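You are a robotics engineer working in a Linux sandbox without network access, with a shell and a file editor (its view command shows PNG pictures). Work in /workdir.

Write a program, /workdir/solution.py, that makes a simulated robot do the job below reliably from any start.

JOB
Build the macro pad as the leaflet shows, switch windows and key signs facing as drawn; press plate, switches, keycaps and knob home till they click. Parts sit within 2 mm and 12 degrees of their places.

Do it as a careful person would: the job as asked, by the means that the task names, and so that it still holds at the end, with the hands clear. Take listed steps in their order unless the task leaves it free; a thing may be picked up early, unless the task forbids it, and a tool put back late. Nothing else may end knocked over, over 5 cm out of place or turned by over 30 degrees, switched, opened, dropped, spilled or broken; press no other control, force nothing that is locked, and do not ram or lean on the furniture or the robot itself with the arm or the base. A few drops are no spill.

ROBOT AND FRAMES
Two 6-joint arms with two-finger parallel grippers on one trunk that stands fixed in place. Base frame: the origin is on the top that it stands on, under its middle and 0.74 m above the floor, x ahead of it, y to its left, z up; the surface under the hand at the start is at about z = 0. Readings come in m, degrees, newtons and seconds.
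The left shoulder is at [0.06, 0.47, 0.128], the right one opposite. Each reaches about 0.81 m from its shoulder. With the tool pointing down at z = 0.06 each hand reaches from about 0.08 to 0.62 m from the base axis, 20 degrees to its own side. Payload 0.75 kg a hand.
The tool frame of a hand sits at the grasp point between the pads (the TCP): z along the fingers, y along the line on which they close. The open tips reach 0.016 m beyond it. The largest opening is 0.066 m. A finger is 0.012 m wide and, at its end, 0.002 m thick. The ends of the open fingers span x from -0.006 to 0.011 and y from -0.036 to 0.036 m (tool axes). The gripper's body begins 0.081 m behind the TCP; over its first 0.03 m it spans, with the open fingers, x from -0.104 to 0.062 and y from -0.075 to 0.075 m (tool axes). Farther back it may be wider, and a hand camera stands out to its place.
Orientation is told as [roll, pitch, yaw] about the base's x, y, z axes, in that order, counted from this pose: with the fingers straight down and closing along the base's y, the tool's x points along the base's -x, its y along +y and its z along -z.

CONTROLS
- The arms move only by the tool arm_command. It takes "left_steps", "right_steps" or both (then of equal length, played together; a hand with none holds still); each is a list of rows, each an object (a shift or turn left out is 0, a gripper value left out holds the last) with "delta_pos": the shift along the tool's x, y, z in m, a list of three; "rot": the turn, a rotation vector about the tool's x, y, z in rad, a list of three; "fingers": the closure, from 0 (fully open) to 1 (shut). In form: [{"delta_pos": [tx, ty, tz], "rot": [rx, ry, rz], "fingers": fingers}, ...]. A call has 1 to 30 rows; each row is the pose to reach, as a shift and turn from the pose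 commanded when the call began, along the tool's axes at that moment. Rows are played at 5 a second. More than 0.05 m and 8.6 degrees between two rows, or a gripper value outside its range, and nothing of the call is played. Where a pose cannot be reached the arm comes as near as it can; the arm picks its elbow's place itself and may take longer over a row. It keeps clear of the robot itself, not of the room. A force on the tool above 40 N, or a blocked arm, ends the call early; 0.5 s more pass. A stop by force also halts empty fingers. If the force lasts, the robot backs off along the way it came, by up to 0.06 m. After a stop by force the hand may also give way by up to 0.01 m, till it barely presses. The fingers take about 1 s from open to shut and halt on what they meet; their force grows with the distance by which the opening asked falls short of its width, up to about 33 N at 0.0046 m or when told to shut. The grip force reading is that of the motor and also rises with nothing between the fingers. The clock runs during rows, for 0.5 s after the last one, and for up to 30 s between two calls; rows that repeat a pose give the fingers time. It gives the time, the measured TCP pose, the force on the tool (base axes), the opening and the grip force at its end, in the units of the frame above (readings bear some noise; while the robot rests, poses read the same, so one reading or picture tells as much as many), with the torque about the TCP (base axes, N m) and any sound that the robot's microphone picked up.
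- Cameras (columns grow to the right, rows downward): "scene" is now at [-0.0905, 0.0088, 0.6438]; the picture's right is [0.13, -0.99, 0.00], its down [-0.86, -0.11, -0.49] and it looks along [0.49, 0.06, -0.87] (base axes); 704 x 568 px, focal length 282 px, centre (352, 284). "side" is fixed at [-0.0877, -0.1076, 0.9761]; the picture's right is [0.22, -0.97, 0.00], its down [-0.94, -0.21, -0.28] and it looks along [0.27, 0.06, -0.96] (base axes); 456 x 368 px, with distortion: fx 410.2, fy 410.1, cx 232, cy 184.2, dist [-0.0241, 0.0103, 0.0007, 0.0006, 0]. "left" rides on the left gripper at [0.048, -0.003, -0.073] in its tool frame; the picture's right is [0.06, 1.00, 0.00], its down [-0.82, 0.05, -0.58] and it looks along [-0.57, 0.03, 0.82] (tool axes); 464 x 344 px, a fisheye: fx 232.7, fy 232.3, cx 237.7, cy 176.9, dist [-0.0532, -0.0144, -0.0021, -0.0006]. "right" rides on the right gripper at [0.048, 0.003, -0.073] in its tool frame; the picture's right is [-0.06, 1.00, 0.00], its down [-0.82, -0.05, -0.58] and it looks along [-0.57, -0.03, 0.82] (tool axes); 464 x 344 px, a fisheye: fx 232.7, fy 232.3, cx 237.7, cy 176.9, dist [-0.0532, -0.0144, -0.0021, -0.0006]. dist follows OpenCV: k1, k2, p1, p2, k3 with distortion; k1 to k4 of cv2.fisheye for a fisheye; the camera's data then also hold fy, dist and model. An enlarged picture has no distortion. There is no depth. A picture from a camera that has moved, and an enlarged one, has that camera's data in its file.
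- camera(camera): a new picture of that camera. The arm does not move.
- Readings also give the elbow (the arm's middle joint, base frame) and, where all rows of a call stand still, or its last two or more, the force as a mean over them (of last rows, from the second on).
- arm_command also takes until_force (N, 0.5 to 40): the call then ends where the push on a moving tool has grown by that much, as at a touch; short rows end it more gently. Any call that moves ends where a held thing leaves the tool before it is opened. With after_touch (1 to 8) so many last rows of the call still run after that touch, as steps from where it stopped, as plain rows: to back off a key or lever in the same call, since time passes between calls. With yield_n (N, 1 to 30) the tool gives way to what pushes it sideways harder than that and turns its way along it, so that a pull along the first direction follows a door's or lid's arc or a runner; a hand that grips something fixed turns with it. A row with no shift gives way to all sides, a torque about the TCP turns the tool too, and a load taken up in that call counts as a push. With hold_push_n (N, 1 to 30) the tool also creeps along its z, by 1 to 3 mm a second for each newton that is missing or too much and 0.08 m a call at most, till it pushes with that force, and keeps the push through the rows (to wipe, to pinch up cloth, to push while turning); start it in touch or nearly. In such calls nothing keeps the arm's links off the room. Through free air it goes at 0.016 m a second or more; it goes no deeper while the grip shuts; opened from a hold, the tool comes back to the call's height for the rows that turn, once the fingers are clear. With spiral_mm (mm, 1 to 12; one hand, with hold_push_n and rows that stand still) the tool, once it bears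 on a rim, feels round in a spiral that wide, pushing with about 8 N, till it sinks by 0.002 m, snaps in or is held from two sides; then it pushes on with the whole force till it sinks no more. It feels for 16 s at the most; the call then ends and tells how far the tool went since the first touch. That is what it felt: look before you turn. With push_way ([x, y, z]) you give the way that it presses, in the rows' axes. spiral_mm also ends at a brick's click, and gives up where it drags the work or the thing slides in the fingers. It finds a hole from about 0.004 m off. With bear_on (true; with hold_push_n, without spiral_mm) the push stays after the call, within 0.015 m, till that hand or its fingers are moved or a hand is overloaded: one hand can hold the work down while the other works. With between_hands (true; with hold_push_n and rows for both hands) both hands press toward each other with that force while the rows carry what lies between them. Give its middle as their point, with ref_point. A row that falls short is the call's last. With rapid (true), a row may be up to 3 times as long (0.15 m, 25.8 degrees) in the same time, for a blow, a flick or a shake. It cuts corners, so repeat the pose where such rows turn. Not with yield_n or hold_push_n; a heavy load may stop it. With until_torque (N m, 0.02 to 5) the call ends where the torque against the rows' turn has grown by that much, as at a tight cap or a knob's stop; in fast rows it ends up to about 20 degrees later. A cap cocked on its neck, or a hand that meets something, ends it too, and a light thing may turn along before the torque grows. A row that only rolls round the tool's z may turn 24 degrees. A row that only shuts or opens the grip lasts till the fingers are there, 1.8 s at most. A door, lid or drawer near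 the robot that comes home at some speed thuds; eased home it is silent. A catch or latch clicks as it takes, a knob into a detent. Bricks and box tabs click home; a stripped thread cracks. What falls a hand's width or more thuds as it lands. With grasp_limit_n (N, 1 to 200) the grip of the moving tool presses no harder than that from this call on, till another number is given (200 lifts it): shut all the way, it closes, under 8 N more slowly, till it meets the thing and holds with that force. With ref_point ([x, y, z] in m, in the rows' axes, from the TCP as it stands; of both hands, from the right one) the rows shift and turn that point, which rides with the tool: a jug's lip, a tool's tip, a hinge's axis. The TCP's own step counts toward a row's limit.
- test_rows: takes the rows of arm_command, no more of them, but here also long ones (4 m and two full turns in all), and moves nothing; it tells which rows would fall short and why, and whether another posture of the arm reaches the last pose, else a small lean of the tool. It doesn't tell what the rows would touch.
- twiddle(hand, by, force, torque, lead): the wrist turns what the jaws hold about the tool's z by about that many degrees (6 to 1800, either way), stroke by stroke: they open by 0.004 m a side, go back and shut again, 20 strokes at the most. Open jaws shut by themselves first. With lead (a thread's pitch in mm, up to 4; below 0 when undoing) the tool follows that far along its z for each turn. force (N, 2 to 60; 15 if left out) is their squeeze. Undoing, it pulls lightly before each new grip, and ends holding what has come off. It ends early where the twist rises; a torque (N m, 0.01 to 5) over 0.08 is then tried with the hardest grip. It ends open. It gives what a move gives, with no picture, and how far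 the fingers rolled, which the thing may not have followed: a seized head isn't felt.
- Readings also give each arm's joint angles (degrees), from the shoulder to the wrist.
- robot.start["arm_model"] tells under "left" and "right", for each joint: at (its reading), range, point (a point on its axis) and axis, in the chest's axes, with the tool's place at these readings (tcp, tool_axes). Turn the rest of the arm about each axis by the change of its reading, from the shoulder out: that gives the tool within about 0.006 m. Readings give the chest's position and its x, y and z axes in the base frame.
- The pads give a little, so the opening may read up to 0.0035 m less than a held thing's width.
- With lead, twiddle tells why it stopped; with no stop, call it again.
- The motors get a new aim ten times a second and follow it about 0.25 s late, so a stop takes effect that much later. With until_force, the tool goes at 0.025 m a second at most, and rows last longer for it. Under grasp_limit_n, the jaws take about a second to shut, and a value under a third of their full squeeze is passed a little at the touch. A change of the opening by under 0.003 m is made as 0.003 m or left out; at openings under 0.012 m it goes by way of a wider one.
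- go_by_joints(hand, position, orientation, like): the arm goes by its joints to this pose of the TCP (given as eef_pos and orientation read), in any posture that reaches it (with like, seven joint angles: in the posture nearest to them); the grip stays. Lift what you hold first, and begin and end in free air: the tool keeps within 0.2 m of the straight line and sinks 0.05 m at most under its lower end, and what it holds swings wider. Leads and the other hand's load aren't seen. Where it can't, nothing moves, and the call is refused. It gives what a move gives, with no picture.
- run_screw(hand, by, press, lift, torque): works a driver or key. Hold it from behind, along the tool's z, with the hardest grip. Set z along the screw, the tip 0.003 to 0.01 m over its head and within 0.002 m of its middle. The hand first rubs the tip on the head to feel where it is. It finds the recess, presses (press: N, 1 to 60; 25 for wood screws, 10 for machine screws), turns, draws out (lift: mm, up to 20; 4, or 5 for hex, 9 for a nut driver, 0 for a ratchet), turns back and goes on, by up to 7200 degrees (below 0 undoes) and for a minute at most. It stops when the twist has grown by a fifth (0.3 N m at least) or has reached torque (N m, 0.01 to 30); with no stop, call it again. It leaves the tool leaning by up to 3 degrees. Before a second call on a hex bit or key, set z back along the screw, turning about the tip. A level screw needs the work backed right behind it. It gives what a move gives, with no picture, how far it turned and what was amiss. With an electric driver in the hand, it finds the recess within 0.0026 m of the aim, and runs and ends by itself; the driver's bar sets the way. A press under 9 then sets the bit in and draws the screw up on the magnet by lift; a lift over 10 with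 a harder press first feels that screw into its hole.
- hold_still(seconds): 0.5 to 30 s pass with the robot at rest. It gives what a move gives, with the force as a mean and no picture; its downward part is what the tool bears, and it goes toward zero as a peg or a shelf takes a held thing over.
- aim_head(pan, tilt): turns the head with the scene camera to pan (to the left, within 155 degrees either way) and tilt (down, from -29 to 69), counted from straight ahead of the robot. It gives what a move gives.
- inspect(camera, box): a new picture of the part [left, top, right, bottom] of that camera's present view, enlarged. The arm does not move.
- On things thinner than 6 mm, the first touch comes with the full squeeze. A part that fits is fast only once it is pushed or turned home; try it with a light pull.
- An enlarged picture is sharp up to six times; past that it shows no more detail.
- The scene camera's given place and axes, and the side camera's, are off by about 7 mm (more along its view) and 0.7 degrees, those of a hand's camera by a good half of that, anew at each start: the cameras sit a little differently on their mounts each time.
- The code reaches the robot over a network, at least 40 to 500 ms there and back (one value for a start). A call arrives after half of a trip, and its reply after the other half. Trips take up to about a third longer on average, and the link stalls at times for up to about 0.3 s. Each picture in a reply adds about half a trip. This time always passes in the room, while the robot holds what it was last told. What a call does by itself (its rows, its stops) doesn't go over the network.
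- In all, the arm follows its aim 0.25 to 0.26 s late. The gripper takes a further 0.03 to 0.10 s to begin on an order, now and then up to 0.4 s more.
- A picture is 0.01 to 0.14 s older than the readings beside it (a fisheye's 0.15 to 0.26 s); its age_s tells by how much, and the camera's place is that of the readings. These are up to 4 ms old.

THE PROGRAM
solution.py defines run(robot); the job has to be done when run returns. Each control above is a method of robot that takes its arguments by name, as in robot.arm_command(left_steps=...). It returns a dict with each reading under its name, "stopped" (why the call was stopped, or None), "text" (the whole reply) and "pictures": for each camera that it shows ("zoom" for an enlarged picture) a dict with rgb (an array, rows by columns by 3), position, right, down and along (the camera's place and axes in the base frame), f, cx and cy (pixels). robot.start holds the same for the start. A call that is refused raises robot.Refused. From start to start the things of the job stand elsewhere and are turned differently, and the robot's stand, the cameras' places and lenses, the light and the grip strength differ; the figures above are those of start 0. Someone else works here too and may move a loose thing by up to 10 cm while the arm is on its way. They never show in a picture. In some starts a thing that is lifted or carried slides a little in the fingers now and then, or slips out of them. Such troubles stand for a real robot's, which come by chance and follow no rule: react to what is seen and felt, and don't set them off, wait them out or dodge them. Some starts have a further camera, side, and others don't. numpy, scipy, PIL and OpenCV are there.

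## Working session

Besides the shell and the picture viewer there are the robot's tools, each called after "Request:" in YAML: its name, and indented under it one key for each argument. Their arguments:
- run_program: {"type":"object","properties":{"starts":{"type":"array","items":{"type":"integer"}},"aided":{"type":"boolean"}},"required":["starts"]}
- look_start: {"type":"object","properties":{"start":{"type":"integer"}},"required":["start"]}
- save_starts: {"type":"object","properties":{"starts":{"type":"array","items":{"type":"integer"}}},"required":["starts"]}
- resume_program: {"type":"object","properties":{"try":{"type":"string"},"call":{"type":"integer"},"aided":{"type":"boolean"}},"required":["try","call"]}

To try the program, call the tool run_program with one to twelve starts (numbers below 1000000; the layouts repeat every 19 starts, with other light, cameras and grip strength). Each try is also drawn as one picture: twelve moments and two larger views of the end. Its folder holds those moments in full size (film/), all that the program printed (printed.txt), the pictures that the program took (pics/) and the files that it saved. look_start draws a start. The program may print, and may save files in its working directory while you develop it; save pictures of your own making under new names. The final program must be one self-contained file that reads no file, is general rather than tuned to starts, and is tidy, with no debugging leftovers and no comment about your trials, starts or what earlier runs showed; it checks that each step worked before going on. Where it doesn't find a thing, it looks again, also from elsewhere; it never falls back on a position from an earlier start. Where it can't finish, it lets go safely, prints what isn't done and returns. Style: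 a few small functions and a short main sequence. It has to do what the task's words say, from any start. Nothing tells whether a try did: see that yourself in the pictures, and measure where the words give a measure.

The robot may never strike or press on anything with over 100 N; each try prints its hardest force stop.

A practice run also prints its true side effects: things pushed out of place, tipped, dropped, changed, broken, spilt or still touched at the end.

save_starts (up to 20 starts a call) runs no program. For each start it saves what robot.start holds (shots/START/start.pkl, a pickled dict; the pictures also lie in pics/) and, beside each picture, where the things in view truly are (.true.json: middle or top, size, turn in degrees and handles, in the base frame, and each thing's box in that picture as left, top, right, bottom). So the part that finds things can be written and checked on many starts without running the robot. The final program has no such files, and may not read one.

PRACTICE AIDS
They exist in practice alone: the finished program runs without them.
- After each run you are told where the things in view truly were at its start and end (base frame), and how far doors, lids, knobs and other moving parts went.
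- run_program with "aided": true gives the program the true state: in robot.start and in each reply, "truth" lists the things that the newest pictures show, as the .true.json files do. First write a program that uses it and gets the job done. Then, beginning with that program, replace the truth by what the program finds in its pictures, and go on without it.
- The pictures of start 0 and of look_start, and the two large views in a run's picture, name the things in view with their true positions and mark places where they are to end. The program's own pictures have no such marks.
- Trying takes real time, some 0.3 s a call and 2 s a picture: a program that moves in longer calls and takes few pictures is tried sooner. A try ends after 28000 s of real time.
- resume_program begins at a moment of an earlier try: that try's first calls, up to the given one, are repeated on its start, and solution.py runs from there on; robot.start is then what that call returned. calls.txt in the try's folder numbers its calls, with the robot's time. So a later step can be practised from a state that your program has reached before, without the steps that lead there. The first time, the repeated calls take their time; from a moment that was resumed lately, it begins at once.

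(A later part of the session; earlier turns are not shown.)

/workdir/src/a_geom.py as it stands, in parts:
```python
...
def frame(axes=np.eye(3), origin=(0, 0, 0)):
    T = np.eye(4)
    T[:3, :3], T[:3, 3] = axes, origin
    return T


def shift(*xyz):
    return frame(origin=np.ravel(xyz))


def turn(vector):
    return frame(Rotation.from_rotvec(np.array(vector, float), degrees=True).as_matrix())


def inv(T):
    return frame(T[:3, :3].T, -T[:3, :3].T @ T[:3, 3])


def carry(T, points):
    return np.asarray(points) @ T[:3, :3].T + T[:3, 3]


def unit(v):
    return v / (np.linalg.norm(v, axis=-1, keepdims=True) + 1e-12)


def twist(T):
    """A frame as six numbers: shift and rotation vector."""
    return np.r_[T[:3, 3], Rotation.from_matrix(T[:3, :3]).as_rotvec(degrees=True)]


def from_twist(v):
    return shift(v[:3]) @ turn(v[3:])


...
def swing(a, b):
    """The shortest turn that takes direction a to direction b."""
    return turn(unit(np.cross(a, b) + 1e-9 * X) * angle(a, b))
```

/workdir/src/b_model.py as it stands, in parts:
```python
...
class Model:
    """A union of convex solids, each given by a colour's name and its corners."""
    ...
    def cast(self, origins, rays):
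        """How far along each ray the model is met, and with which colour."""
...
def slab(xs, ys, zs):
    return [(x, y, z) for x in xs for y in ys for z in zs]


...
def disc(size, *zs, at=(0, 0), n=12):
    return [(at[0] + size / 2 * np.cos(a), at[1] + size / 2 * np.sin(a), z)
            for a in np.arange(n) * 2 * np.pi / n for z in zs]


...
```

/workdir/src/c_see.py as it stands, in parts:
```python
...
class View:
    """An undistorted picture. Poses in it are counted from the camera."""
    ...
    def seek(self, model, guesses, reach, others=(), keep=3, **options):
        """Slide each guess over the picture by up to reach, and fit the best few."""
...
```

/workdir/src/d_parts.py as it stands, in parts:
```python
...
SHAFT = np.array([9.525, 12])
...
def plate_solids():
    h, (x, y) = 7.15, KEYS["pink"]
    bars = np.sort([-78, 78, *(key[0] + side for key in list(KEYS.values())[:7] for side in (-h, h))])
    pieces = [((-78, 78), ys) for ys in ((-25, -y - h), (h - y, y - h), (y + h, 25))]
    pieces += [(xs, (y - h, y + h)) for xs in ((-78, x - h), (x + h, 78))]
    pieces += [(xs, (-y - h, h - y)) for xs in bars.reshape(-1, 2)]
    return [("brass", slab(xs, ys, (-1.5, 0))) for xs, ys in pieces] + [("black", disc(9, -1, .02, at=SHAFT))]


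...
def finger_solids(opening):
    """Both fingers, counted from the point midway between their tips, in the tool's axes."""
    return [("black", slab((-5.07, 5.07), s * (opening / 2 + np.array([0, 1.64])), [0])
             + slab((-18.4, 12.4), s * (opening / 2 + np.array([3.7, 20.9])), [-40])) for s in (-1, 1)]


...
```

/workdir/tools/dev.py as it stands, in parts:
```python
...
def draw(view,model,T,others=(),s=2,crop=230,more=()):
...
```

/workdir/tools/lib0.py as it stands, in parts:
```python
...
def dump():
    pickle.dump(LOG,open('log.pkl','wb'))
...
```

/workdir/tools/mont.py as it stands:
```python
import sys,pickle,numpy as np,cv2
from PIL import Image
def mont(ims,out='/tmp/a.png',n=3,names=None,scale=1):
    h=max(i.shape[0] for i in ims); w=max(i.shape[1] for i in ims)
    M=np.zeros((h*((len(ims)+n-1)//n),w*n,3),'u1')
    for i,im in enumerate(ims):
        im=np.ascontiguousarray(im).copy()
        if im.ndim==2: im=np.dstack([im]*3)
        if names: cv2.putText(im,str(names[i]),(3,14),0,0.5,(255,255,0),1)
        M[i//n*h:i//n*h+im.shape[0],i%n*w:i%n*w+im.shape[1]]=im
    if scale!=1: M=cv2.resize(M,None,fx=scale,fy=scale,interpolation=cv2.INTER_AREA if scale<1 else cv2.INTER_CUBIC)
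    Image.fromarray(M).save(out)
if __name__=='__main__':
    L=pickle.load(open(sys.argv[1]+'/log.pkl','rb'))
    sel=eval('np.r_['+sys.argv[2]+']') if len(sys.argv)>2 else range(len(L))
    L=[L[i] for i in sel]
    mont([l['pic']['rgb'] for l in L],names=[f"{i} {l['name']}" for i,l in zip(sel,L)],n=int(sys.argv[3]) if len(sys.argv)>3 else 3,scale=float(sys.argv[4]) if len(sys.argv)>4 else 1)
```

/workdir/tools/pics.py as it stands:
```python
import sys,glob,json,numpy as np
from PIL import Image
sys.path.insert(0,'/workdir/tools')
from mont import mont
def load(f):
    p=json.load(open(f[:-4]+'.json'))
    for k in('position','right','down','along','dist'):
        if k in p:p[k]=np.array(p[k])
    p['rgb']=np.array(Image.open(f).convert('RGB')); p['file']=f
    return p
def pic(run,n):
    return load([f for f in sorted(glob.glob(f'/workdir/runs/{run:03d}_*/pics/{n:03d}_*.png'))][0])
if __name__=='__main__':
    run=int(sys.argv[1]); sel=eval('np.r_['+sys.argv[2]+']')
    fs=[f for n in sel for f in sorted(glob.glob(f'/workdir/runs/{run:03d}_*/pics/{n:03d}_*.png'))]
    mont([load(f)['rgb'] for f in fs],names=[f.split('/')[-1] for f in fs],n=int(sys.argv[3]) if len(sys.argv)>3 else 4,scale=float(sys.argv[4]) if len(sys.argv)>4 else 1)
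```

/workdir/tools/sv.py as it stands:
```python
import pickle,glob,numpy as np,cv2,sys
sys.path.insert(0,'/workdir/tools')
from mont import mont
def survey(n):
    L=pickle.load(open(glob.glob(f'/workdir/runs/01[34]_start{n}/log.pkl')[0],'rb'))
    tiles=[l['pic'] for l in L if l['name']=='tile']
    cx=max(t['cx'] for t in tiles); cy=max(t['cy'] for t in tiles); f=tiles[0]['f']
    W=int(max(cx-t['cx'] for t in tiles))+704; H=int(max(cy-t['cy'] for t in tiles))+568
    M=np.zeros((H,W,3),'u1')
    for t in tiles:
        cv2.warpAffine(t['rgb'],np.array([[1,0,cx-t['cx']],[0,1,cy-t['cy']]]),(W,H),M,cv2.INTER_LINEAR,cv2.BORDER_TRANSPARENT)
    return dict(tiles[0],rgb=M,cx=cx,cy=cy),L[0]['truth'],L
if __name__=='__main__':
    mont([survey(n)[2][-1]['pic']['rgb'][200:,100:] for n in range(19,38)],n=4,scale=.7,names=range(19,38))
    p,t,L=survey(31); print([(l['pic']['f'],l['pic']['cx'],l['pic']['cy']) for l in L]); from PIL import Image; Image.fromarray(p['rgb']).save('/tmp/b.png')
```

```bash
cd /workdir; cat > /tmp/cal.py <<'E'
exec(open('tools/dev.py').read())
from scipy.optimize import least_squares
OUT=pickle.load(open('/tmp/arm.pkl','rb'))
LINKS=[(Z,(0,0,0)),(Y,(60,0,300)),(Y,(0,0,300)),(Z,(0,0,0)),(Y,(0,0,0)),(Z,(0,0,200))]
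S=np.array([60,470,128.1])
def fk(q,ret=False):
    T=shift(S); A=[];P=[]
    for a,(ax,l) in zip(q,LINKS):
        A.append(T[:3,:3]@ax);P.append(T[:3,3]); T=T@turn(ax*a)@shift(l)
    return (T,np.array(A),np.array(P)) if ret else T
sg=np.array([-1,1,1,-1,1,-1])
for s,rows in OUT.items():
    rows=[r for r in rows if r['score']>.4][:24]
    Q=[r['q']*sg for r in rows]
    print(s,len(rows),'fk check',np.abs(twist(inv(fk(Q[0]))@rows[0]['read'])).max())
    def grav(q):
        T,A,P=fk(q,True); c=T[:3,3]-100*T[:3,2]
        return np.array([np.cross(c-p,-Z)@a for a,p in zip(A,P)])/100
    for name,use in [('none',[]),('base',[2]),('offs',[0]),('offs+base',[0,2]),('mount+base',[1,2]),('offs+mount+base',[0,1,2]),('all',[0,1,2,3])]:
        def res(x):
            x=x.reshape(4,6)*np.isin(range(4),use)[:,None]; out=[]
            for r,q in zip(rows,Q):
                tip=shift(x[2,:3])@fk(q+x[0]+x[3]*grav(q))@shift(3,0,16.5)@from_twist(x[1])
                e=twist(inv(tip)@r['cam']@r['tip']); out.append(e)
            return np.r_[np.ravel(out),x.ravel()*.05]
        x=least_squares(res,np.zeros(24)).x; e=res(x)[:-24].reshape(-1,6)
        print(f'  {name:18s} rms',np.sqrt((e**2).mean(0)),x.reshape(4,6)[use].ravel())
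E
OMP_NUM_THREADS=1 python3 /tmp/cal.py
```

```text
1 24 fk check 0.6069536696613227
  none               rms [2.09 2.11 2.96 3.19 1.17 1.56] []
  base               rms [1.85 1.81 2.86 3.19 1.17 1.56] [ 0.15 -1.33 -0.94  0.    0.    0.  ]
  offs               rms [0.82 1.59 2.92 2.76 0.5  0.46] [-0.77 -0.18  0.4   1.38 -0.89  0.07]
  offs+base          rms [0.78 1.61 2.85 2.7  0.59 0.41] [-0.56 -0.88  0.17  1.38 -0.39  0.29 -1.21 -0.75 -5.53  0.    0.    0.  ]
  mount+base         rms [1.84 1.63 2.87 3.13 1.06 0.63] [ 0.44 -0.18 -1.69 -0.58 -0.51  1.43  0.34 -1.3  -2.51  0.    0.    0.  ]
  offs+mount+base    rms [0.88 1.59 2.73 2.6  0.68 0.41] [-1.82 -0.91 -0.05  1.39 -0.08 -0.45  0.28 -1.33 -0.86 -0.51 -0.08 -0.4   3.71  5.86 -7.61  0.    0.    0.  ]
  all                rms [0.9  1.51 2.76 2.5  0.74 0.41] [ -1.85  -1.34   1.54   1.41   0.36  -0.49   0.25  -1.34  -5.82  -0.48  -0.11  -0.4    4.71   5.37 -15.     0.    -0.    -0.     0.     0.03  -0.65  -1.16  -1.09   0.  ]
3 24 fk check 0.8079906966442536
  none               rms [0.92 1.   0.74 0.42 0.39 4.16] []
  base               rms [0.57 0.61 0.66 0.42 0.39 4.16] [-0.56 -0.97  0.06  0.    0.    0.  ]
  offs               rms [0.57 0.42 0.58 0.44 0.29 0.22] [-0.25 -0.1   0.11  0.2  -0.28 -4.49]
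  offs+base          rms [0.55 0.4  0.5  0.42 0.31 0.21] [-0.03  0.16 -0.34  0.21 -0.04 -4.27 -2.17  0.36 -0.38  0.    0.    0.  ]
  mount+base         rms [0.4  0.37 0.65 0.4  0.36 0.25] [ 0.46 -0.22 -1.13  0.12 -0.15 -4.16 -0.38 -0.96 -0.98  0.    0.    0.  ]
  offs+mount+base    rms [0.35 0.32 0.51 0.36 0.32 0.21] [-0.18  0.19 -0.46  0.22  0.16 -2.21  0.47 -0.24 -0.74  0.15 -0.08 -2.2  -1.3   0.95 -1.48  0.    0.    0.  ]
  all                rms [0.32 0.31 0.46 0.29 0.35 0.21] [-0.13  0.06 -0.22  0.21  0.35 -2.19  0.41 -0.21 -2.27  0.14 -0.07 -2.18 -1.92  1.28 -4.13 -0.    0.    0.    0.    0.03 -0.17 -0.78 -0.05  0.  ]
12 24 fk check 0.36215203378677074
  none               rms [3.65 5.42 5.66 2.08 2.63 4.2 ] []
  base               rms [4.05 4.69 5.47 2.08 2.63 4.2 ] [-1.59  1.93 -0.32  0.    0.    0.  ]
  offs               rms [3.85 4.61 5.51 2.02 2.03 0.56] [ 0.14 -1.22  1.81 -0.36 -1.98  4.63]
  offs+base          rms [3.85 3.64 5.47 2.3  2.23 0.57] [-3.28 -1.15  1.25 -0.3  -1.51  1.27 15.5  17.37 -2.17  0.    0.    0.  ]
  mount+base         rms [3.81 3.6  5.43 2.09 2.59 0.45] [-1.12  3.43  1.65 -0.4  -0.13  4.17 -2.39  1.08  1.38  0.    0.    0.  ]
  offs+mount+base    rms [3.7  3.14 5.38 2.06 1.92 0.7 ] [-0.14 -1.25  3.2  -0.36 -3.77  2.19 -0.87  3.39  7.79 -0.49  0.24  2.04  2.02 -0.41 13.81  0.    0.    0.  ]
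  all                rms [3.57 3.13 5.36 2.01 1.92 0.61] [-0.11 -3.23  9.2  -0.5  -2.93  2.26 -0.98  3.5   4.35 -0.5   0.18  2.07  5.16 -3.17  5.43  0.    0.    0.    0.    0.23 -2.12  0.47  0.89  0.  ]
```

```bash
cd /workdir; cat > /tmp/cal0.py <<'E'
exec(open('tools/dev.py').read())
R0=np.diag([-1.,1,-1])
def readT(r,hand): return frame(Rotation.from_euler('xyz',r[hand+'_orientation'],degrees=True).as_matrix()@R0,1000*np.array(r[hand+'_eef_pos']))
M=MODELS['plate']; F=Model(finger_solids(66),1); OUT={}; ims=[]
for s,P in((1,(350,245,18.5)),(3,(300,195,18.5)),(12,(350,195,18.5))):
    L=pickle.load(open(f'runs/009_start{s}/log.pkl','rb')); W=shift(P)@turn(Z*-90)
    v=View(L[0]['pic']); tip,q=v.seek(F,[inv(L[0]['mount'])@shift(3,0,17)],8,reaches=(4,2,1,.5,.4),slack=(5,1)); rows=[]; print(s,twist(L[0]['mount']@tip),q)
    for l in L[8:31]:
        v=View(l['pic']); T=inv(v.pose)@W
        T,q=v.seek(M,[T@turn(Z*a) for a in(-5,0,5)],10,[(F,tip)],reaches=(4,3,2,1,.7,.5))
        cam=W@inv(T); rd=readT(l['read'],'left')
        rows.append(dict(name=l['name'],q=np.array(l['read']['left_joint angles'])[[0,1,3,4,5,6]],cam=cam,camread=v.pose,read=rd,tip=tip,score=q,mount=l['mount']))
        if s==12: ims.append(draw(v,M,T,s=1,crop=0))
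    print(np.array([r['score'] for r in rows]))
    OUT[s]=rows
pickle.dump(OUT,open('/tmp/arm.pkl','wb')); mont(ims[:12],n=4)
E
OMP_NUM_THREADS=1 python3 /tmp/cal0.py;OMP_NUM_THREADS=1 python3 /tmp/cal.py
```

```text
1 [ 4.07 -1.82 22.47  0.1   0.52  0.03] 0.909316060235055
[0.86 0.82 0.7  0.84 0.66 0.75 0.65 0.8  0.64 0.69 0.62 0.66 0.65 0.54 0.79 0.61 0.81 0.8  0.6  0.69 0.84 0.52 0.83]
3 [ 1.55  0.66 16.34  0.05  0.32  0.28] 0.9345680188158618
[0.81 0.79 0.69 0.86 0.66 0.63 0.62 0.8  0.6  0.67 0.64 0.66 0.66 0.81 0.77 0.62 0.78 0.8  0.55 0.81 0.43 0.8  0.81]
12 [ 3.76  3.23 15.06 -0.02  0.46  0.09] 0.9492953540897991
[0.8  0.79 0.66 0.84 0.64 0.77 0.46 0.76 0.61 0.48 0.59 0.63 0.65 0.53 0.75 0.59 0.73 0.79 0.85 0.68 0.82 0.78 0.78]
1 23 fk check 0.6069536696613227
  none               rms [2.28 2.73 2.09 1.77 1.14 1.68] []
  base               rms [2.12 2.35 2.14 1.77 1.14 1.68] [ 1.12 -1.08  0.12  0.    0.    0.  ]
  offs               rms [1.61 1.98 1.81 1.61 0.94 0.91] [-0.6   0.31 -0.43  1.3   0.22  0.28]
  offs+base          rms [1.58 1.92 1.76 1.61 1.   0.88] [ 0.15  0.5  -0.16  1.32 -0.09  0.98 -2.36 -4.22  2.46  0.    0.    0.  ]
  mount+base         rms [2.13 2.21 2.07 1.75 1.11 0.87] [-0.38 -0.33  2.13 -0.12  0.31  1.45  0.94 -0.95  2.09  0.    0.    0.  ]
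  offs+mount+base    rms [1.64 1.66 1.62 1.51 0.82 0.89] [-0.27  0.5   0.35  1.35 -0.97  0.27 -0.42 -0.38  3.96  0.09  0.56  0.3  -0.92 -2.2   8.62  0.    0.    0.  ]
  all                rms [1.59 1.62 1.55 1.27 0.9  0.88] [-0.28  1.58 -2.38  1.34 -1.84  0.27 -0.31 -0.47 12.49  0.08  0.57  0.28 -1.46 -1.73 22.26  0.    0.    0.   -0.   -0.13  1.16  2.28  1.1   0.  ]
3 23 fk check 0.8079906966442536
  none               rms [1.51 1.87 1.32 1.69 1.49 4.1 ] []
  base               rms [1.24 1.74 1.37 1.69 1.49 4.1 ] [ 0.56 -0.61  0.64  0.    0.    0.  ]
  offs               rms [1.28 1.65 1.35 1.73 1.45 0.82] [ 0.02  0.22 -0.41 -0.01  0.39 -4.01]
  offs+base          rms [1.22 1.73 1.22 1.76 1.39 0.76] [-0.3   0.75 -0.24 -0.01 -0.04 -4.3   1.64  1.11  4.23  0.    0.    0.  ]
  mount+base         rms [1.39 1.47 1.3  1.63 1.43 0.8 ] [-0.17 -0.27  1.99  0.38  0.48 -4.02  0.52 -0.5   2.5   0.    0.    0.  ]
  offs+mount+base    rms [1.25 1.51 1.09 1.6  1.41 0.75] [-0.78  0.78  0.17  0.07 -0.75 -2.4  -0.12 -0.6   3.23  0.41  0.48 -2.38  3.78  2.91  9.46  0.    0.    0.  ]
  all                rms [1.31 1.5  1.05 1.38 1.33 0.76] [-0.77  2.35 -0.94  0.06 -1.33 -2.4  -0.17 -0.67 11.34  0.38  0.39 -2.37  3.08  3.84 22.44  0.   -0.   -0.    0.   -0.24  0.43  2.16  1.8   0.  ]
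12 23 fk check 0.36215203378677074
  none               rms [4.02 4.38 3.31 2.16 1.43 3.9 ] []
  base               rms [3.22 3.74 3.53 2.16 1.43 3.9 ] [-0.77 -2.8  -0.98  0.    0.    0.  ]
  offs               rms [3.25 3.42 3.12 1.98 1.03 1.22] [-0.29 -0.49  0.86 -0.18 -1.79  3.51]
  offs+base          rms [3.15 3.41 3.14 1.98 1.04 1.2 ] [-0.14  0.13 -0.03 -0.19 -1.43  3.66 -3.1   1.71  0.17  0.    0.    0.  ]
  mount+base         rms [3.28 3.56 3.56 2.16 1.39 1.22] [ 0.87  0.29 -0.22  0.17  0.29  3.71 -0.46 -2.89 -1.18  0.    0.    0.  ]
  offs+mount+base    rms [3.   3.14 2.97 1.98 0.97 1.29] [ 0.02 -0.01  1.2  -0.18 -3.03  1.9   0.65  0.26  5.96 -0.24  0.6   1.89 -2.74 -0.09 10.61  0.    0.    0.  ]
  all                rms [2.84 3.34 2.72 1.9  0.95 1.24] [-0.27  0.87  4.09 -0.17 -3.31  1.77  0.39  0.25 10.44 -0.18  0.46  1.76  0.3  -0.44 18.72  0.    0.   -0.    0.   -0.2  -0.9   2.3   1.39  0.  ]
```

View /tmp/a.png

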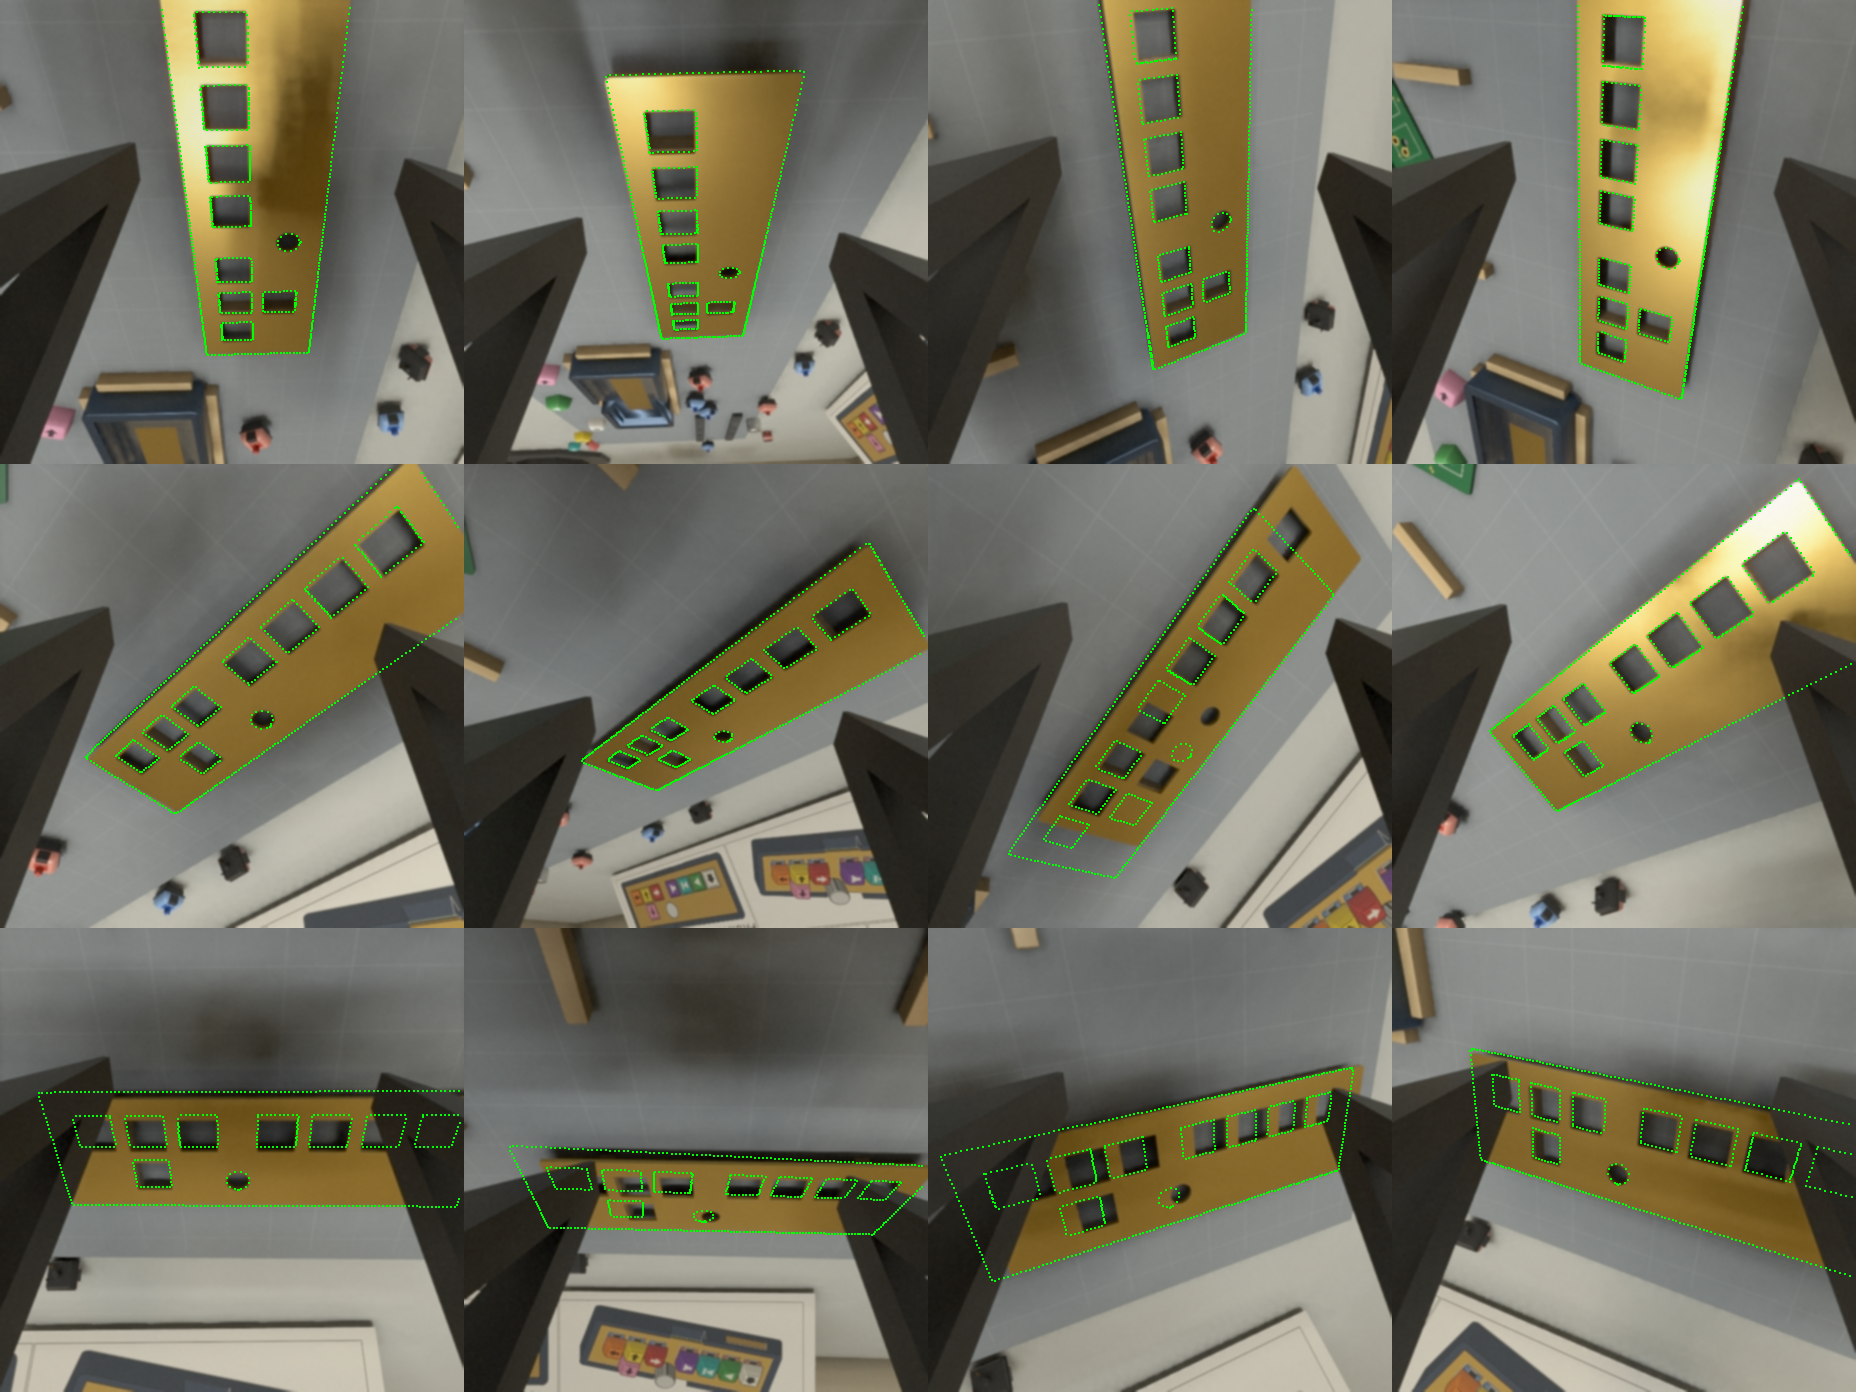

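```bash
cd /workdir; python3 - <<'E'
s=open('src/d_parts.py').read()
s=s.replace('''    return [("brass", slab(xs, ys, (-1.5, 0))) for xs, ys in pieces] + [("black", disc(9, -1, .02, at=SHAFT))]''','''    return [(colour, slab(xs, ys, zs)) for xs, ys in pieces for colour, zs in (("brass", (-.05, 0)), ("black", (-1.5, -.05)))
            ] + [("black", disc(9, -1, .02, at=SHAFT))]''')
open('src/d_parts.py','w').write(s)
s=open('/tmp/cal0.py').read()
s=s.replace("T=inv(v.pose)@W\n","T=tip@inv(shift(3,0,16.5))@L[0]['mount']@inv(v.pose)@W\n").replace("in(-5,0,5)],10","in(-6,-3,0,3,6)],8")
open('/tmp/cal0.py','w').write(s)
E
OMP_NUM_THREADS=1 python3 /tmp/cal0.py;OMP_NUM_THREADS=1 python3 /tmp/cal.py
```

```text
1 [ 4.07 -1.82 22.47  0.1   0.52  0.03] 0.909316060235055
[0.81 0.8  0.72 0.77 0.76 0.72 0.74 0.77 0.74 0.64 0.76 0.74 0.76 0.72 0.77 0.73 0.79 0.81 0.78 0.73 0.76 0.73 0.78]
3 [ 1.55  0.66 16.34  0.05  0.32  0.28] 0.9345680188158618
[0.77 0.79 0.76 0.76 0.76 0.71 0.7  0.75 0.73 0.62 0.74 0.74 0.77 0.72 0.73 0.74 0.75 0.76 0.73 0.72 0.71 0.77 0.77]
12 [ 3.76  3.23 15.06 -0.02  0.46  0.09] 0.9492953540897991
[0.77 0.79 0.75 0.76 0.72 0.71 0.69 0.74 0.74 0.63 0.74 0.74 0.75 0.71 0.76 0.71 0.74 0.8  0.75 0.72 0.74 0.71 0.75]
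1 23 fk check 0.6069536696613227
  none               rms [1.94 1.89 1.48 1.11 0.84 1.6 ] []
  base               rms [1.71 1.52 1.27 1.11 0.84 1.6 ] [ 0.53 -1.5   0.4   0.    0.    0.  ]
  offs               rms [0.61 0.64 0.56 0.43 0.65 0.21] [-0.77  0.01 -0.1   1.44 -0.23  0.19]
  offs+base          rms [0.58 0.57 0.52 0.46 0.61 0.19] [-0.31  0.25 -0.11  1.44 -0.34  0.62 -2.   -2.14  1.51  0.    0.    0.  ]
  mount+base         rms [1.72 1.47 1.28 1.1  0.81 0.39] [ 0.19  0.18 -0.55 -0.    0.23  1.55  0.61 -1.56 -0.11  0.    0.    0.  ]
  offs+mount+base    rms [0.55 0.55 0.51 0.39 0.34 0.19] [-0.24  0.21  0.06  1.47 -0.57  0.34  0.14  0.11  0.84  0.19  0.54  0.33 -2.19 -2.69  2.81  0.    0.    0.  ]
  all                rms [0.54 0.54 0.49 0.39 0.3  0.2 ] [-0.25  0.33 -0.49  1.47 -0.78  0.33  0.17  0.09  2.82  0.19  0.54  0.33 -2.01 -2.74  5.9  -0.    0.   -0.    0.   -0.01  0.26  0.69  0.24  0.  ]
3 23 fk check 0.8079906966442536
  none               rms [0.84 1.   0.92 0.38 0.62 4.05] []
  base               rms [0.55 0.57 0.52 0.38 0.62 4.05] [-0.16 -1.02  0.78  0.    0.    0.  ]
  offs               rms [0.49 0.52 0.5  0.37 0.69 0.18] [-0.16 -0.   -0.16  0.11  0.1  -4.25]
  offs+base          rms [0.47 0.5  0.46 0.39 0.66 0.17] [ 0.09  0.2  -0.07  0.12 -0.07 -4.01 -1.11 -1.18  1.74  0.    0.    0.  ]
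  mount+base         rms [0.5  0.55 0.52 0.33 0.38 0.16] [ 0.16 -0.24 -0.04  0.17  0.49 -4.04 -0.09 -0.95  0.74  0.    0.    0.  ]
  offs+mount+base    rms [0.42 0.5  0.46 0.33 0.43 0.18] [ 0.14  0.16  0.02  0.17 -0.2  -1.99  0.18 -0.    0.4   0.19  0.53 -1.99 -1.4  -1.56  2.29  0.    0.    0.  ]
  all                rms [0.4  0.48 0.47 0.31 0.38 0.17] [ 0.16  0.18 -0.4   0.16 -0.3  -1.98  0.19 -0.02  2.38  0.17  0.54 -1.98 -1.55 -1.46  4.81  0.   -0.   -0.   -0.    0.01  0.18  0.54  0.51  0.  ]
12 23 fk check 0.36215203378677074
  none               rms [3.6  3.45 1.9  1.71 1.51 4.06] []
  base               rms [1.84 2.14 1.9  1.71 1.51 4.06] [-1.99 -3.59 -0.28  0.    0.    0.  ]
  offs               rms [1.04 0.95 0.89 0.65 0.96 0.3 ] [-0.61 -1.04  1.51  0.11 -2.65  3.43]
  offs+base          rms [0.62 0.7  0.48 0.67 0.91 0.28] [-0.06  0.07  0.22  0.08 -2.23  3.96 -6.17  0.94  1.75  0.    0.    0.  ]
  mount+base         rms [1.54 1.47 1.87 1.64 1.46 0.26] [ 0.43  0.34 -4.82  0.56  0.28  4.06 -1.73 -3.74 -4.74  0.    0.    0.  ]
  offs+mount+base    rms [0.56 0.69 0.46 0.62 0.64 0.3 ] [ 0.1  -0.01  0.43  0.12 -2.48  2.05  0.19  0.29  0.88  0.14  0.7   2.04 -6.85 -0.11  2.98  0.    0.    0.  ]
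  all                rms [0.56 0.68 0.41 0.51 0.43 0.25] [ 0.05  0.74 -0.1   0.13 -3.    2.03  0.19  0.26  6.34  0.15  0.67  2.02 -6.46 -0.08 12.02 -0.    0.   -0.   -0.   -0.12  0.32  1.77  1.01  0.  ]
```

```bash
cd /workdir; python3 - <<'E'
import sys; sys.path.insert(0,'tools')
from sv import *
from pics import pic
ims=[cv2.resize(survey(n)[2][0]['pic']['rgb'][40:330,180:530],None,fx=1.6,fy=1.6,interpolation=cv2.INTER_CUBIC) for n in (19,23,27,30)]
ims+=[pic(7,n)['rgb'] for n in (41,42,48,49,55,60,13,21)]
mont(ims,n=4,scale=.85)
E
cat shots/0/pics/000_scene.true.json | head -50
```

```text
{"time_s": 0.0, "things": [{"name": "green circuit board", "centre": [0.156, 0.258, 0.023], "size": [0.148, 0.042, 0.022], "yaw": 112.0, "tilt": 8, "foot_top_z": [0.006, 0.041], "box": [233, 295, 295, 326]}, {"name": "brass switch plate", "centre": [0.3, 0.195, 0.018], "size": [0.156, 0.05, 0.002], "yaw": -90.0, "tilt": 0, "foot_top_z": [0.017, 0.019], "box": [271, 253, 332, 275]}, {"name": "red pad switch", "centre": [0.388, 0.081, 0.007], "size": [0.016, 0.016, 0.018], "yaw": 179.0, "tilt": 123, "foot_top_z": [-0.004, 0.019], "box": [346, 242, 352, 248]}, {"name": "red pad switch", "centre": [0.304, -0.082, 0.019], "size": [0.016, 0.016, 0.018], "yaw": -60.0, "tilt": 0, "foot_top_z": [0.01, 0.028], "box": [402, 272, 410, 279]}, {"name": "red pad switch", "centre": [0.329, -0.151, 0.018], "size": [0.016, 0.016, 0.018], "yaw": -150.0, "tilt": 32, "foot_top_z": [0.006, 0.03], "box": [429, 267, 436, 274]}, {"name": "red pad switch", "centre": [0.386, -0.21, 0.008], "size": [0.016, 0.016, 0.018], "yaw": 122.0, "tilt": 31, "foot_top_z": [-0.004, 0.02], "box": [450, 254, 457, 260]}, {"name": "blue pad switch", "centre": [0.362, -0.088, 0.019], "size": [0.016, 0.016, 0.018], "yaw": 176.0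, "tilt": 0, "foot_top_z": [0.01, 0.028], "box": [406, 254, 413, 261]}, {"name": "blue pad switch", "centre": [0.28, -0.199, 0.018], "size": [0.016, 0.016, 0.018], "yaw": 88.0, "tilt": 73, "foot_top_z": [0.008, 0.028], "box": [448, 285, 456, 292]}, {"name": "blue pad switch", "centre": [0.362, -0.201, 0.019], "size": [0.016, 0.016, 0.018], "yaw": -164.0, "tilt": 0, "foot_top_z": [0.01, 0.028], "box": [448, 259, 455, 265]}, {"name": "blue pad switch", "centre": [0.299, -0.26, 0.021], "size": [0.016, 0.016, 0.018], "yaw": -90.0, "tilt": 0, "foot_top_z": [0.012, 0.03], "box": [473, 282, 480, 288]}, {"name": "white pad keycap", "centre": [0.226, -0.226, 0.016], "size": [0.018, 0.018, 0.011], "yaw": -61.0, "tilt": 0, "foot_top_z": [0.01, 0.021], "box": [458, 306, 468, 315]}, {"name": "green pad keycap", "centre": [0.073, -0.126, 0.006], "size": [0.018, 0.018, 0.011], "yaw": -41.0, "tilt": 0, "foot_top_z": [0.0, 0.011], "box": [414, 363, 425, 374]}, {"name": "teal pad keycap", "centre": [0.235, -0.331, 0.006], "size": [0.018, 0.018, 0.011], "yaw": -178.0, "tilt": 0, "foot_top_z": [0.0, 0.011], "box": [500, 310, 509, 318]}, {"name": "purple pad keycap", "centre": [0.106, -0.231, 0.006], "size": [0.018, 0.018, 0.011], "yaw": -118.0, "tilt": 0, "foot_top_z": [0.0, 0.011], "box": [461, 355, 472, 366]}, {"name": "red pad keycap", "centre": [0.199, -0.332, 0.006], "size": [0.018, 0.018, 0.011], "yaw": -97.0, "tilt": 0, "foot_top_z": [0.0, 0.011], "box": [502, 324, 511, 333]}, {"name": "yellow pad keycap", "centre": [0.118, -0.025, 0.006], "size": [0.018, 0.018, 0.011], "yaw": -68.0, "tilt": 180, "foot_top_z": [0.0, 0.011], "box": [373, 337, 382, 347]}]}
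```

View /tmp/a.png

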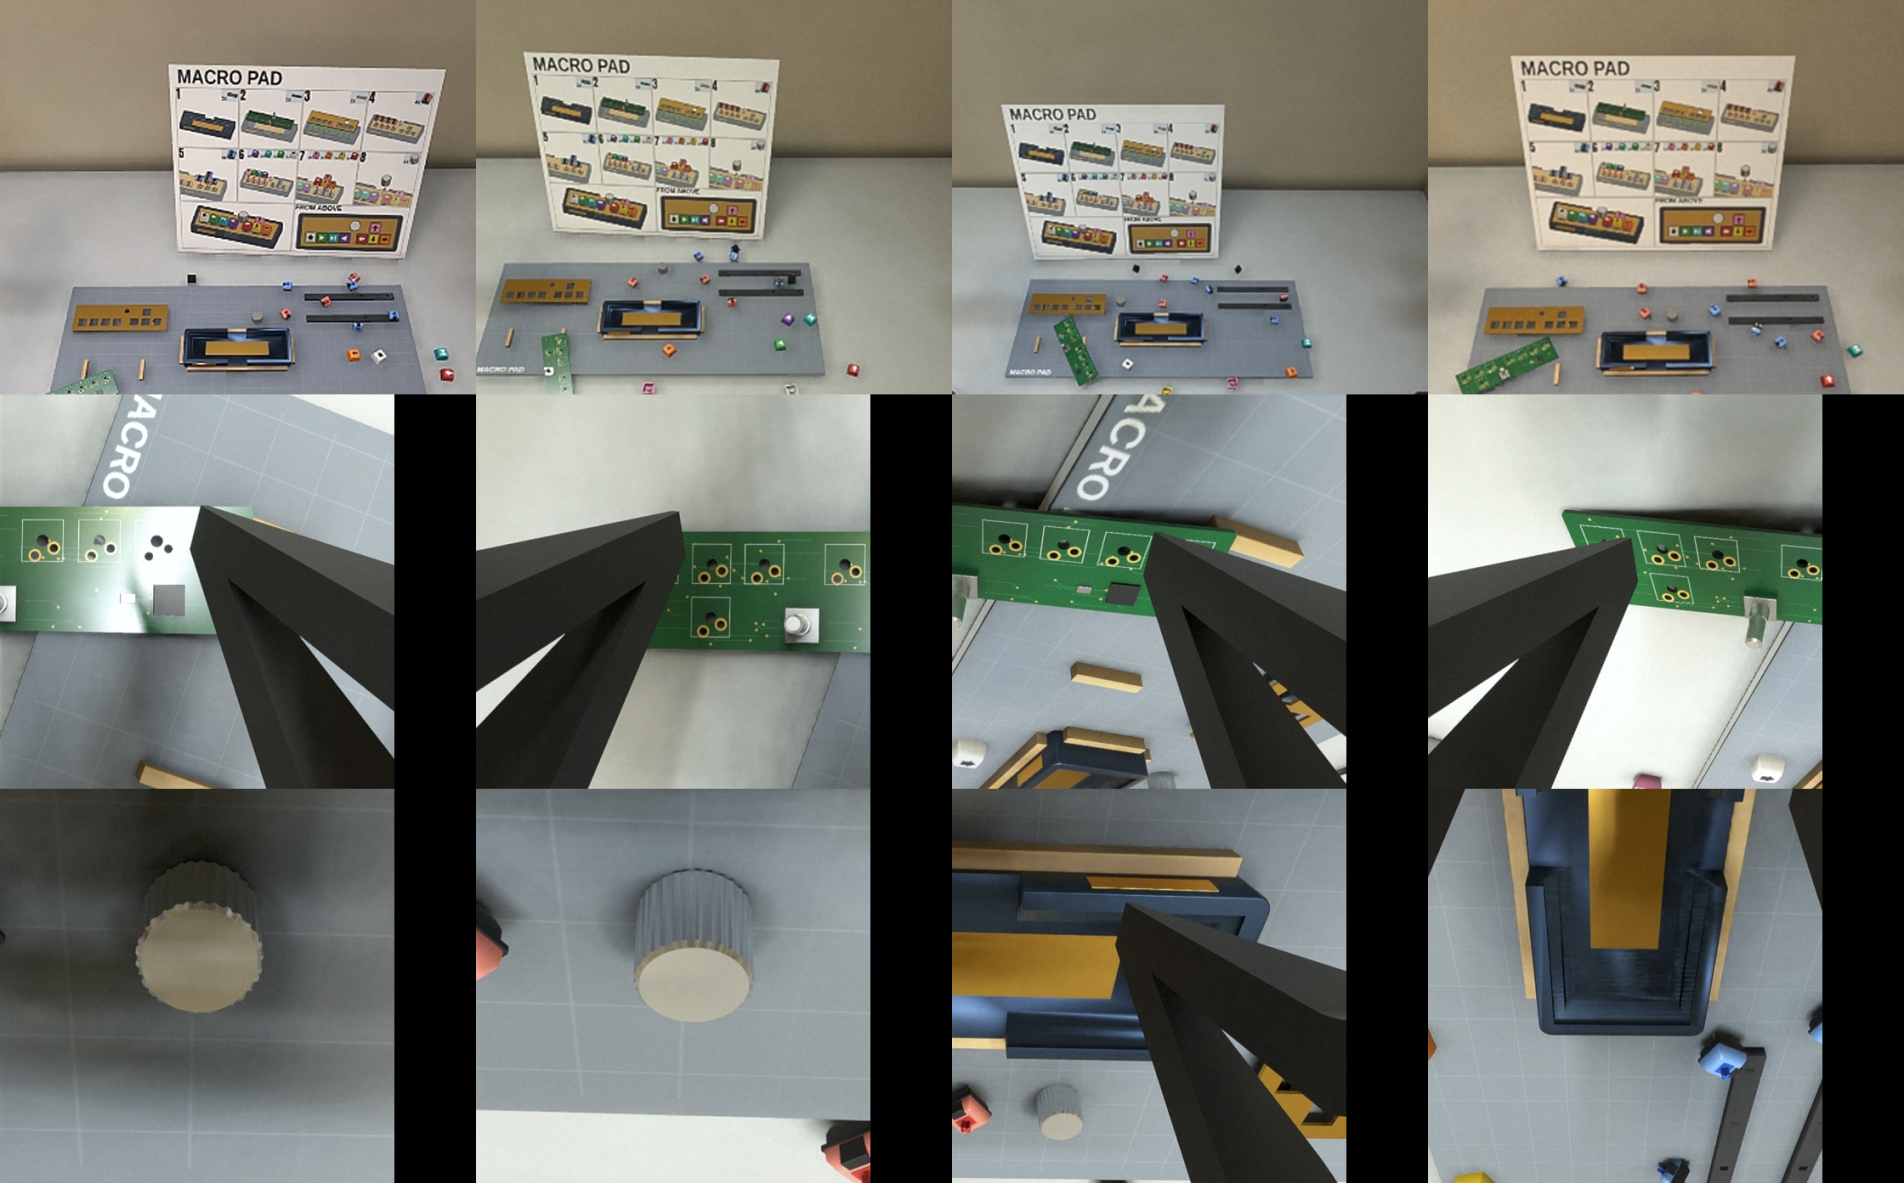

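```bash
cd /workdir; mkdir -p old; cp -r src old/src1; cat > src/c_see.py <<'E'

# ---------------------------------------------------------------- fitting models to pictures


def camera_pose(picture):
    axes = Rotation.from_matrix(np.c_[picture["right"], picture["down"], picture["along"]])
    return frame(axes.as_matrix(), 1000 * np.array(picture["position"]))


class View:
    """An undistorted picture and its camera's pose. A thing is a pair of a model and a pose."""

    def __init__(self, picture, pose):
        self.pose, self.f, self.centre = pose, picture["f"], np.array([picture["cx"], picture["cy"]]) - .5
        self.size = np.array(picture["rgb"].shape[1::-1])
        self.soft = cv2.GaussianBlur(np.sqrt(picture["rgb"].astype("f4") / 255), (0, 0), 1)

    def depth(self, points):
        return (points - self.pose[:3, 3]) @ self.pose[:3, 2]

    def pixels(self, points):
        points = carry(inv(self.pose), points)
        return self.f * points[..., :2] / np.maximum(points[..., 2:], 1) + self.centre

    def rays(self, uv):
        return (uv - self.centre) / self.f @ self.pose[:3, :2].T + self.pose[:3, 2]

    def facing(self, point):
        """A frame at the point with its z along the line of sight."""
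        return shift(point) @ swing(Z, point - self.pose[:3, 3])

    def trace(self, things, uv):
        """Depth and colour of the nearest thing at these pixels."""
        rays = self.rays(uv)
        depth, label = np.array([model.cast(carry(inv(T), self.pose[:3, 3]), rays @ T[:3, :3])
                                 for model, T in things]).swapaxes(0, 1)
        return depth.min(0), label[depth.argmin(0), np.arange(len(uv))].astype(int)

    def outline(self, model, T, others=()):
        """Visible model points where the colour changes, with the normal and the change there."""
        P, things = carry(T, model.points), [(model, T), *others]
        uv, depth = self.pixels(P), self.depth(P)
        normal = unit(self.pixels(P + .01 * model.ways @ T[:3, :3].T) - uv)[:, ::-1] * [-1, 1]
        k = np.flatnonzero((depth > 5) & (uv > 4).all(1) & (uv < self.size - 5).all(1))
        k = k[self.trace(things, uv[k])[0] > depth[k] - .15]
        (near_a, a), (near_b, b) = (self.trace(things, uv[k] + side * normal[k]) for side in (-.8, .8))
        edge = (a != b) & (np.abs(np.minimum(near_a, near_b) / depth[k] - 1) < 10 / self.f)
        return model.points[k[edge]], normal[k[edge]], unit(TINT[b[edge]] - TINT[a[edge]])

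    def edges(self, uv, normal, change, reach):
        """Distance along each normal to the best matching edge, and that edge's strength."""
        steps = np.arange(-reach - 2, reach + 3)
        line = (uv[:, None] + steps[:, None] * normal[:, None]).astype("f4")
        profile = cv2.remap(self.soft, line, None, cv2.INTER_LINEAR, borderMode=cv2.BORDER_REPLICATE)
        slope = (profile[:, 2:] - profile[:, :-2]) / 2
        match = np.maximum((slope * change[:, None]).sum(2), 0) + .15 * np.linalg.norm(slope, axis=2)
        a, b, c = match[:, :-2], match[:, 1:-1], match[:, 2:]
        peaks = b * ((b >= a) & (b >= c)) * np.exp(-(steps[2:-2] / reach) ** 2)
        best = np.arange(len(uv)), peaks.argmax(1)
        fine = np.clip((a - c)[best] / np.minimum(2 * (a - 2 * b + c)[best], -1e-9), -.5, .5)
        return steps[2:-2][best[1]] + fine, np.minimum(peaks[best] / .02, 1)

    def fit(self, model, T, others=(), reaches=(2, 1.2, .8, .5, .4), slack=(20, 20)):
        """Pull the outline onto the picture's edges; gives the pose and a score from 0 to 1."""
        start, v, stiff = T, np.zeros(6), np.repeat(slack, 6 // len(slack)) ** -2.
        for reach in reaches:
            points, normal, change = self.outline(model, T, others)
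            if len(points) < 20:
                return T, 0
            reach = max(3, int(reach * self.f / np.median(self.depth(carry(T, points)))))
            uv = self.pixels(carry(T, points))
            distance, weight = self.edges(uv, normal, change, reach)

            def miss(v):
                return ((self.pixels(carry(start @ from_twist(v), points)) - uv) * normal).sum(1) - distance
            J = (np.array([miss(v + e) for e in .01 * np.eye(6)]) - miss(v)) / .01
            for spread in np.maximum(reach * np.array([.5, .35, .25, .2]), .6):
                r = miss(v)
                W = J * weight / (1 + (r / spread) ** 2) ** 2 / 4
                v = v - np.linalg.solve(W @ J.T + np.diag(stiff), W @ r + stiff * v)
            T = start @ from_twist(v)
        return T, np.mean(weight * np.exp(-miss(v) ** 2 / 2))

    def seek(self, model, guesses, reach, others=(), keep=3, **options):
        """Slide each guess over the picture by up to reach, and fit the best few."""
        scale = self.f / max(self.depth(guesses[0][:3, 3]), 80)
        grain, found = max(1, reach * scale / 24), []
        small = cv2.resize(self.soft, None, fx=1 / grain, fy=1 / grain, interpolation=cv2.INTER_AREA)
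        slope = np.stack(np.gradient(cv2.GaussianBlur(small, (0, 0), .8), axis=(1, 0)), 2)
        slope /= np.linalg.norm(slope, axis=(2, 3), keepdims=True) + .02
        slope = np.pad(slope.reshape(*small.shape[:2], 6), ((25, 25), (25, 25), (0, 0)))
        for T in guesses:
            points, normal, change = self.outline(model, T, others)
            cells = np.round((self.pixels(carry(T, points)) + .5) / grain + .5).astype(int)
            match = np.zeros((49, 49))
            for (u, v), n, c in zip(cells, normal, change):
                match += slope[v:v + 49, u:u + 49] @ np.outer(n, c).ravel().astype("f4")
            v, u = np.unravel_index(match.argmax(), match.shape)
            found.append((match.max() / (len(points) + 20),
                          shift(self.pose[:3, :2] @ [u - 24, v - 24] * grain / scale) @ T))
        found.sort(key=lambda pair: -pair[0])
        return max((self.fit(model, T, others, **options) for _, T in found[:keep]), key=lambda pair: pair[1])
E
cat > tools/dev.py <<'E'
import sys,pickle,time,glob; sys.path.insert(0,'/workdir/tools')
for f in sorted(glob.glob('/workdir/src/*.py')): exec(compile(open(f).read(),f,'exec'))
from pics import pic, load, mont
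from PIL import Image
np.set_printoptions(precision=2,suppress=True,linewidth=170)
def draw(view,model,T,others=(),s=2,crop=230,more=()):
    im=cv2.resize((255*np.clip(view.soft,0,1)**1.4).astype('u1'),None,fx=s,fy=s,interpolation=cv2.INTER_CUBIC)
    for m,t,col in [*[(m,t,(255,0,255)) for m,t in more],(model,T,(0,255,0))]:
        Q,n,c=view.outline(m,t,[o for o in others if o[0] is not m]); uv=view.pixels(carry(t,Q))
        for u in uv:
            u=np.round((u+.5)*s-.5).astype(int); im[max(u[1],0):u[1]+2,max(u[0],0):u[0]+2]=col
    if crop:
        c=np.clip((view.pixels(carry(T,model.middle))*s).astype(int),0,(view.size*s).astype(int)); r=crop
        im=cv2.copyMakeBorder(im,r,r,r,r,0)[c[1]:c[1]+2*r,c[0]:c[0]+2*r]
    return im
def tune(build,par,data,free,deltas=(.3,.15,.07),**kw):
    """data: list of [view,key,T,others]"""
    def score(p,keep=False):
        tot=0; Ms={}
        for i,d in enumerate(data):
            if d[1] not in Ms: Ms[d[1]]=build(d[1],p)
            T,q=d[0].fit(Ms[d[1]],d[2],d[3] if len(d)>3 else (),reaches=(.5,),**kw); tot+=q
            if keep:d[2]=T
        return tot/len(data)
    for dl in deltas:
        score(par,True); best=score(par)
        for k in free:
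            for s in(1,-1):
                moved=False
                for _ in range(5):
                    p=dict(par); p[k]=round(p[k]+s*dl,2); q=score(p)
                    if q>best+1e-4: best=q; par.update(p); moved=True
                    else: break
                if moved: break
        print(dl,round(best,3),{k:par[k] for k in free},flush=True)
    score(par,True)
from sv import survey as _sv
def bench(n):
    """mosaic view in the pad frame, truth in the pad frame, log"""
    p,t,L=_sv(n); v=View(p,inv(pickle.load(open('/tmp/J.pkl','rb'))[n]))
    c=np.array([x for x in t if 'plate' in x['name']][0]['centre'])*1000-[60,195,0]
    pad=shift(c[0],c[1],29.5)@turn(-90*Z)
    for x in t: x['p']=carry(inv(pad),1000*np.array(x['centre']))
    return v,t,L,pad
E
cp /tmp/J.pkl tools/J.pkl; sed -i "s#/tmp/J.pkl#/workdir/tools/J.pkl#" tools/dev.py
cat > /tmp/l.py <<'E'
exec(open('tools/dev.py').read())
ims=[]
for n in (19,23):
    v,t,L,pad=bench(n); s=L[0]['pic']; print({k:s[k] for k in s if k!='rgb'})
    im=cv2.resize(s['rgb'][60:280,200:520],None,fx=3,fy=3,interpolation=cv2.INTER_CUBIC); ims.append(im)
mont(ims,n=2)
E
OMP_NUM_THREADS=1 python3 /tmp/l.py
```

```text
{'position': array([-0.09, -0.  ,  0.64]), 'right': array([-0., -1.,  0.]), 'down': array([-0.87,  0.  , -0.5 ]), 'along': array([ 0.5 , -0.  , -0.87]), 'f': 325.0, 'cx': 352.0, 'cy': 284.0, 'age_s': 0.017}
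{'position': array([-0.09,  0.  ,  0.64]), 'right': array([ 0., -1.,  0.]), 'down': array([-0.86, -0.  , -0.5 ]), 'along': array([ 0.5 ,  0.  , -0.86]), 'f': 306.7, 'cx': 352.0, 'cy': 284.0, 'age_s': 0.044}
```

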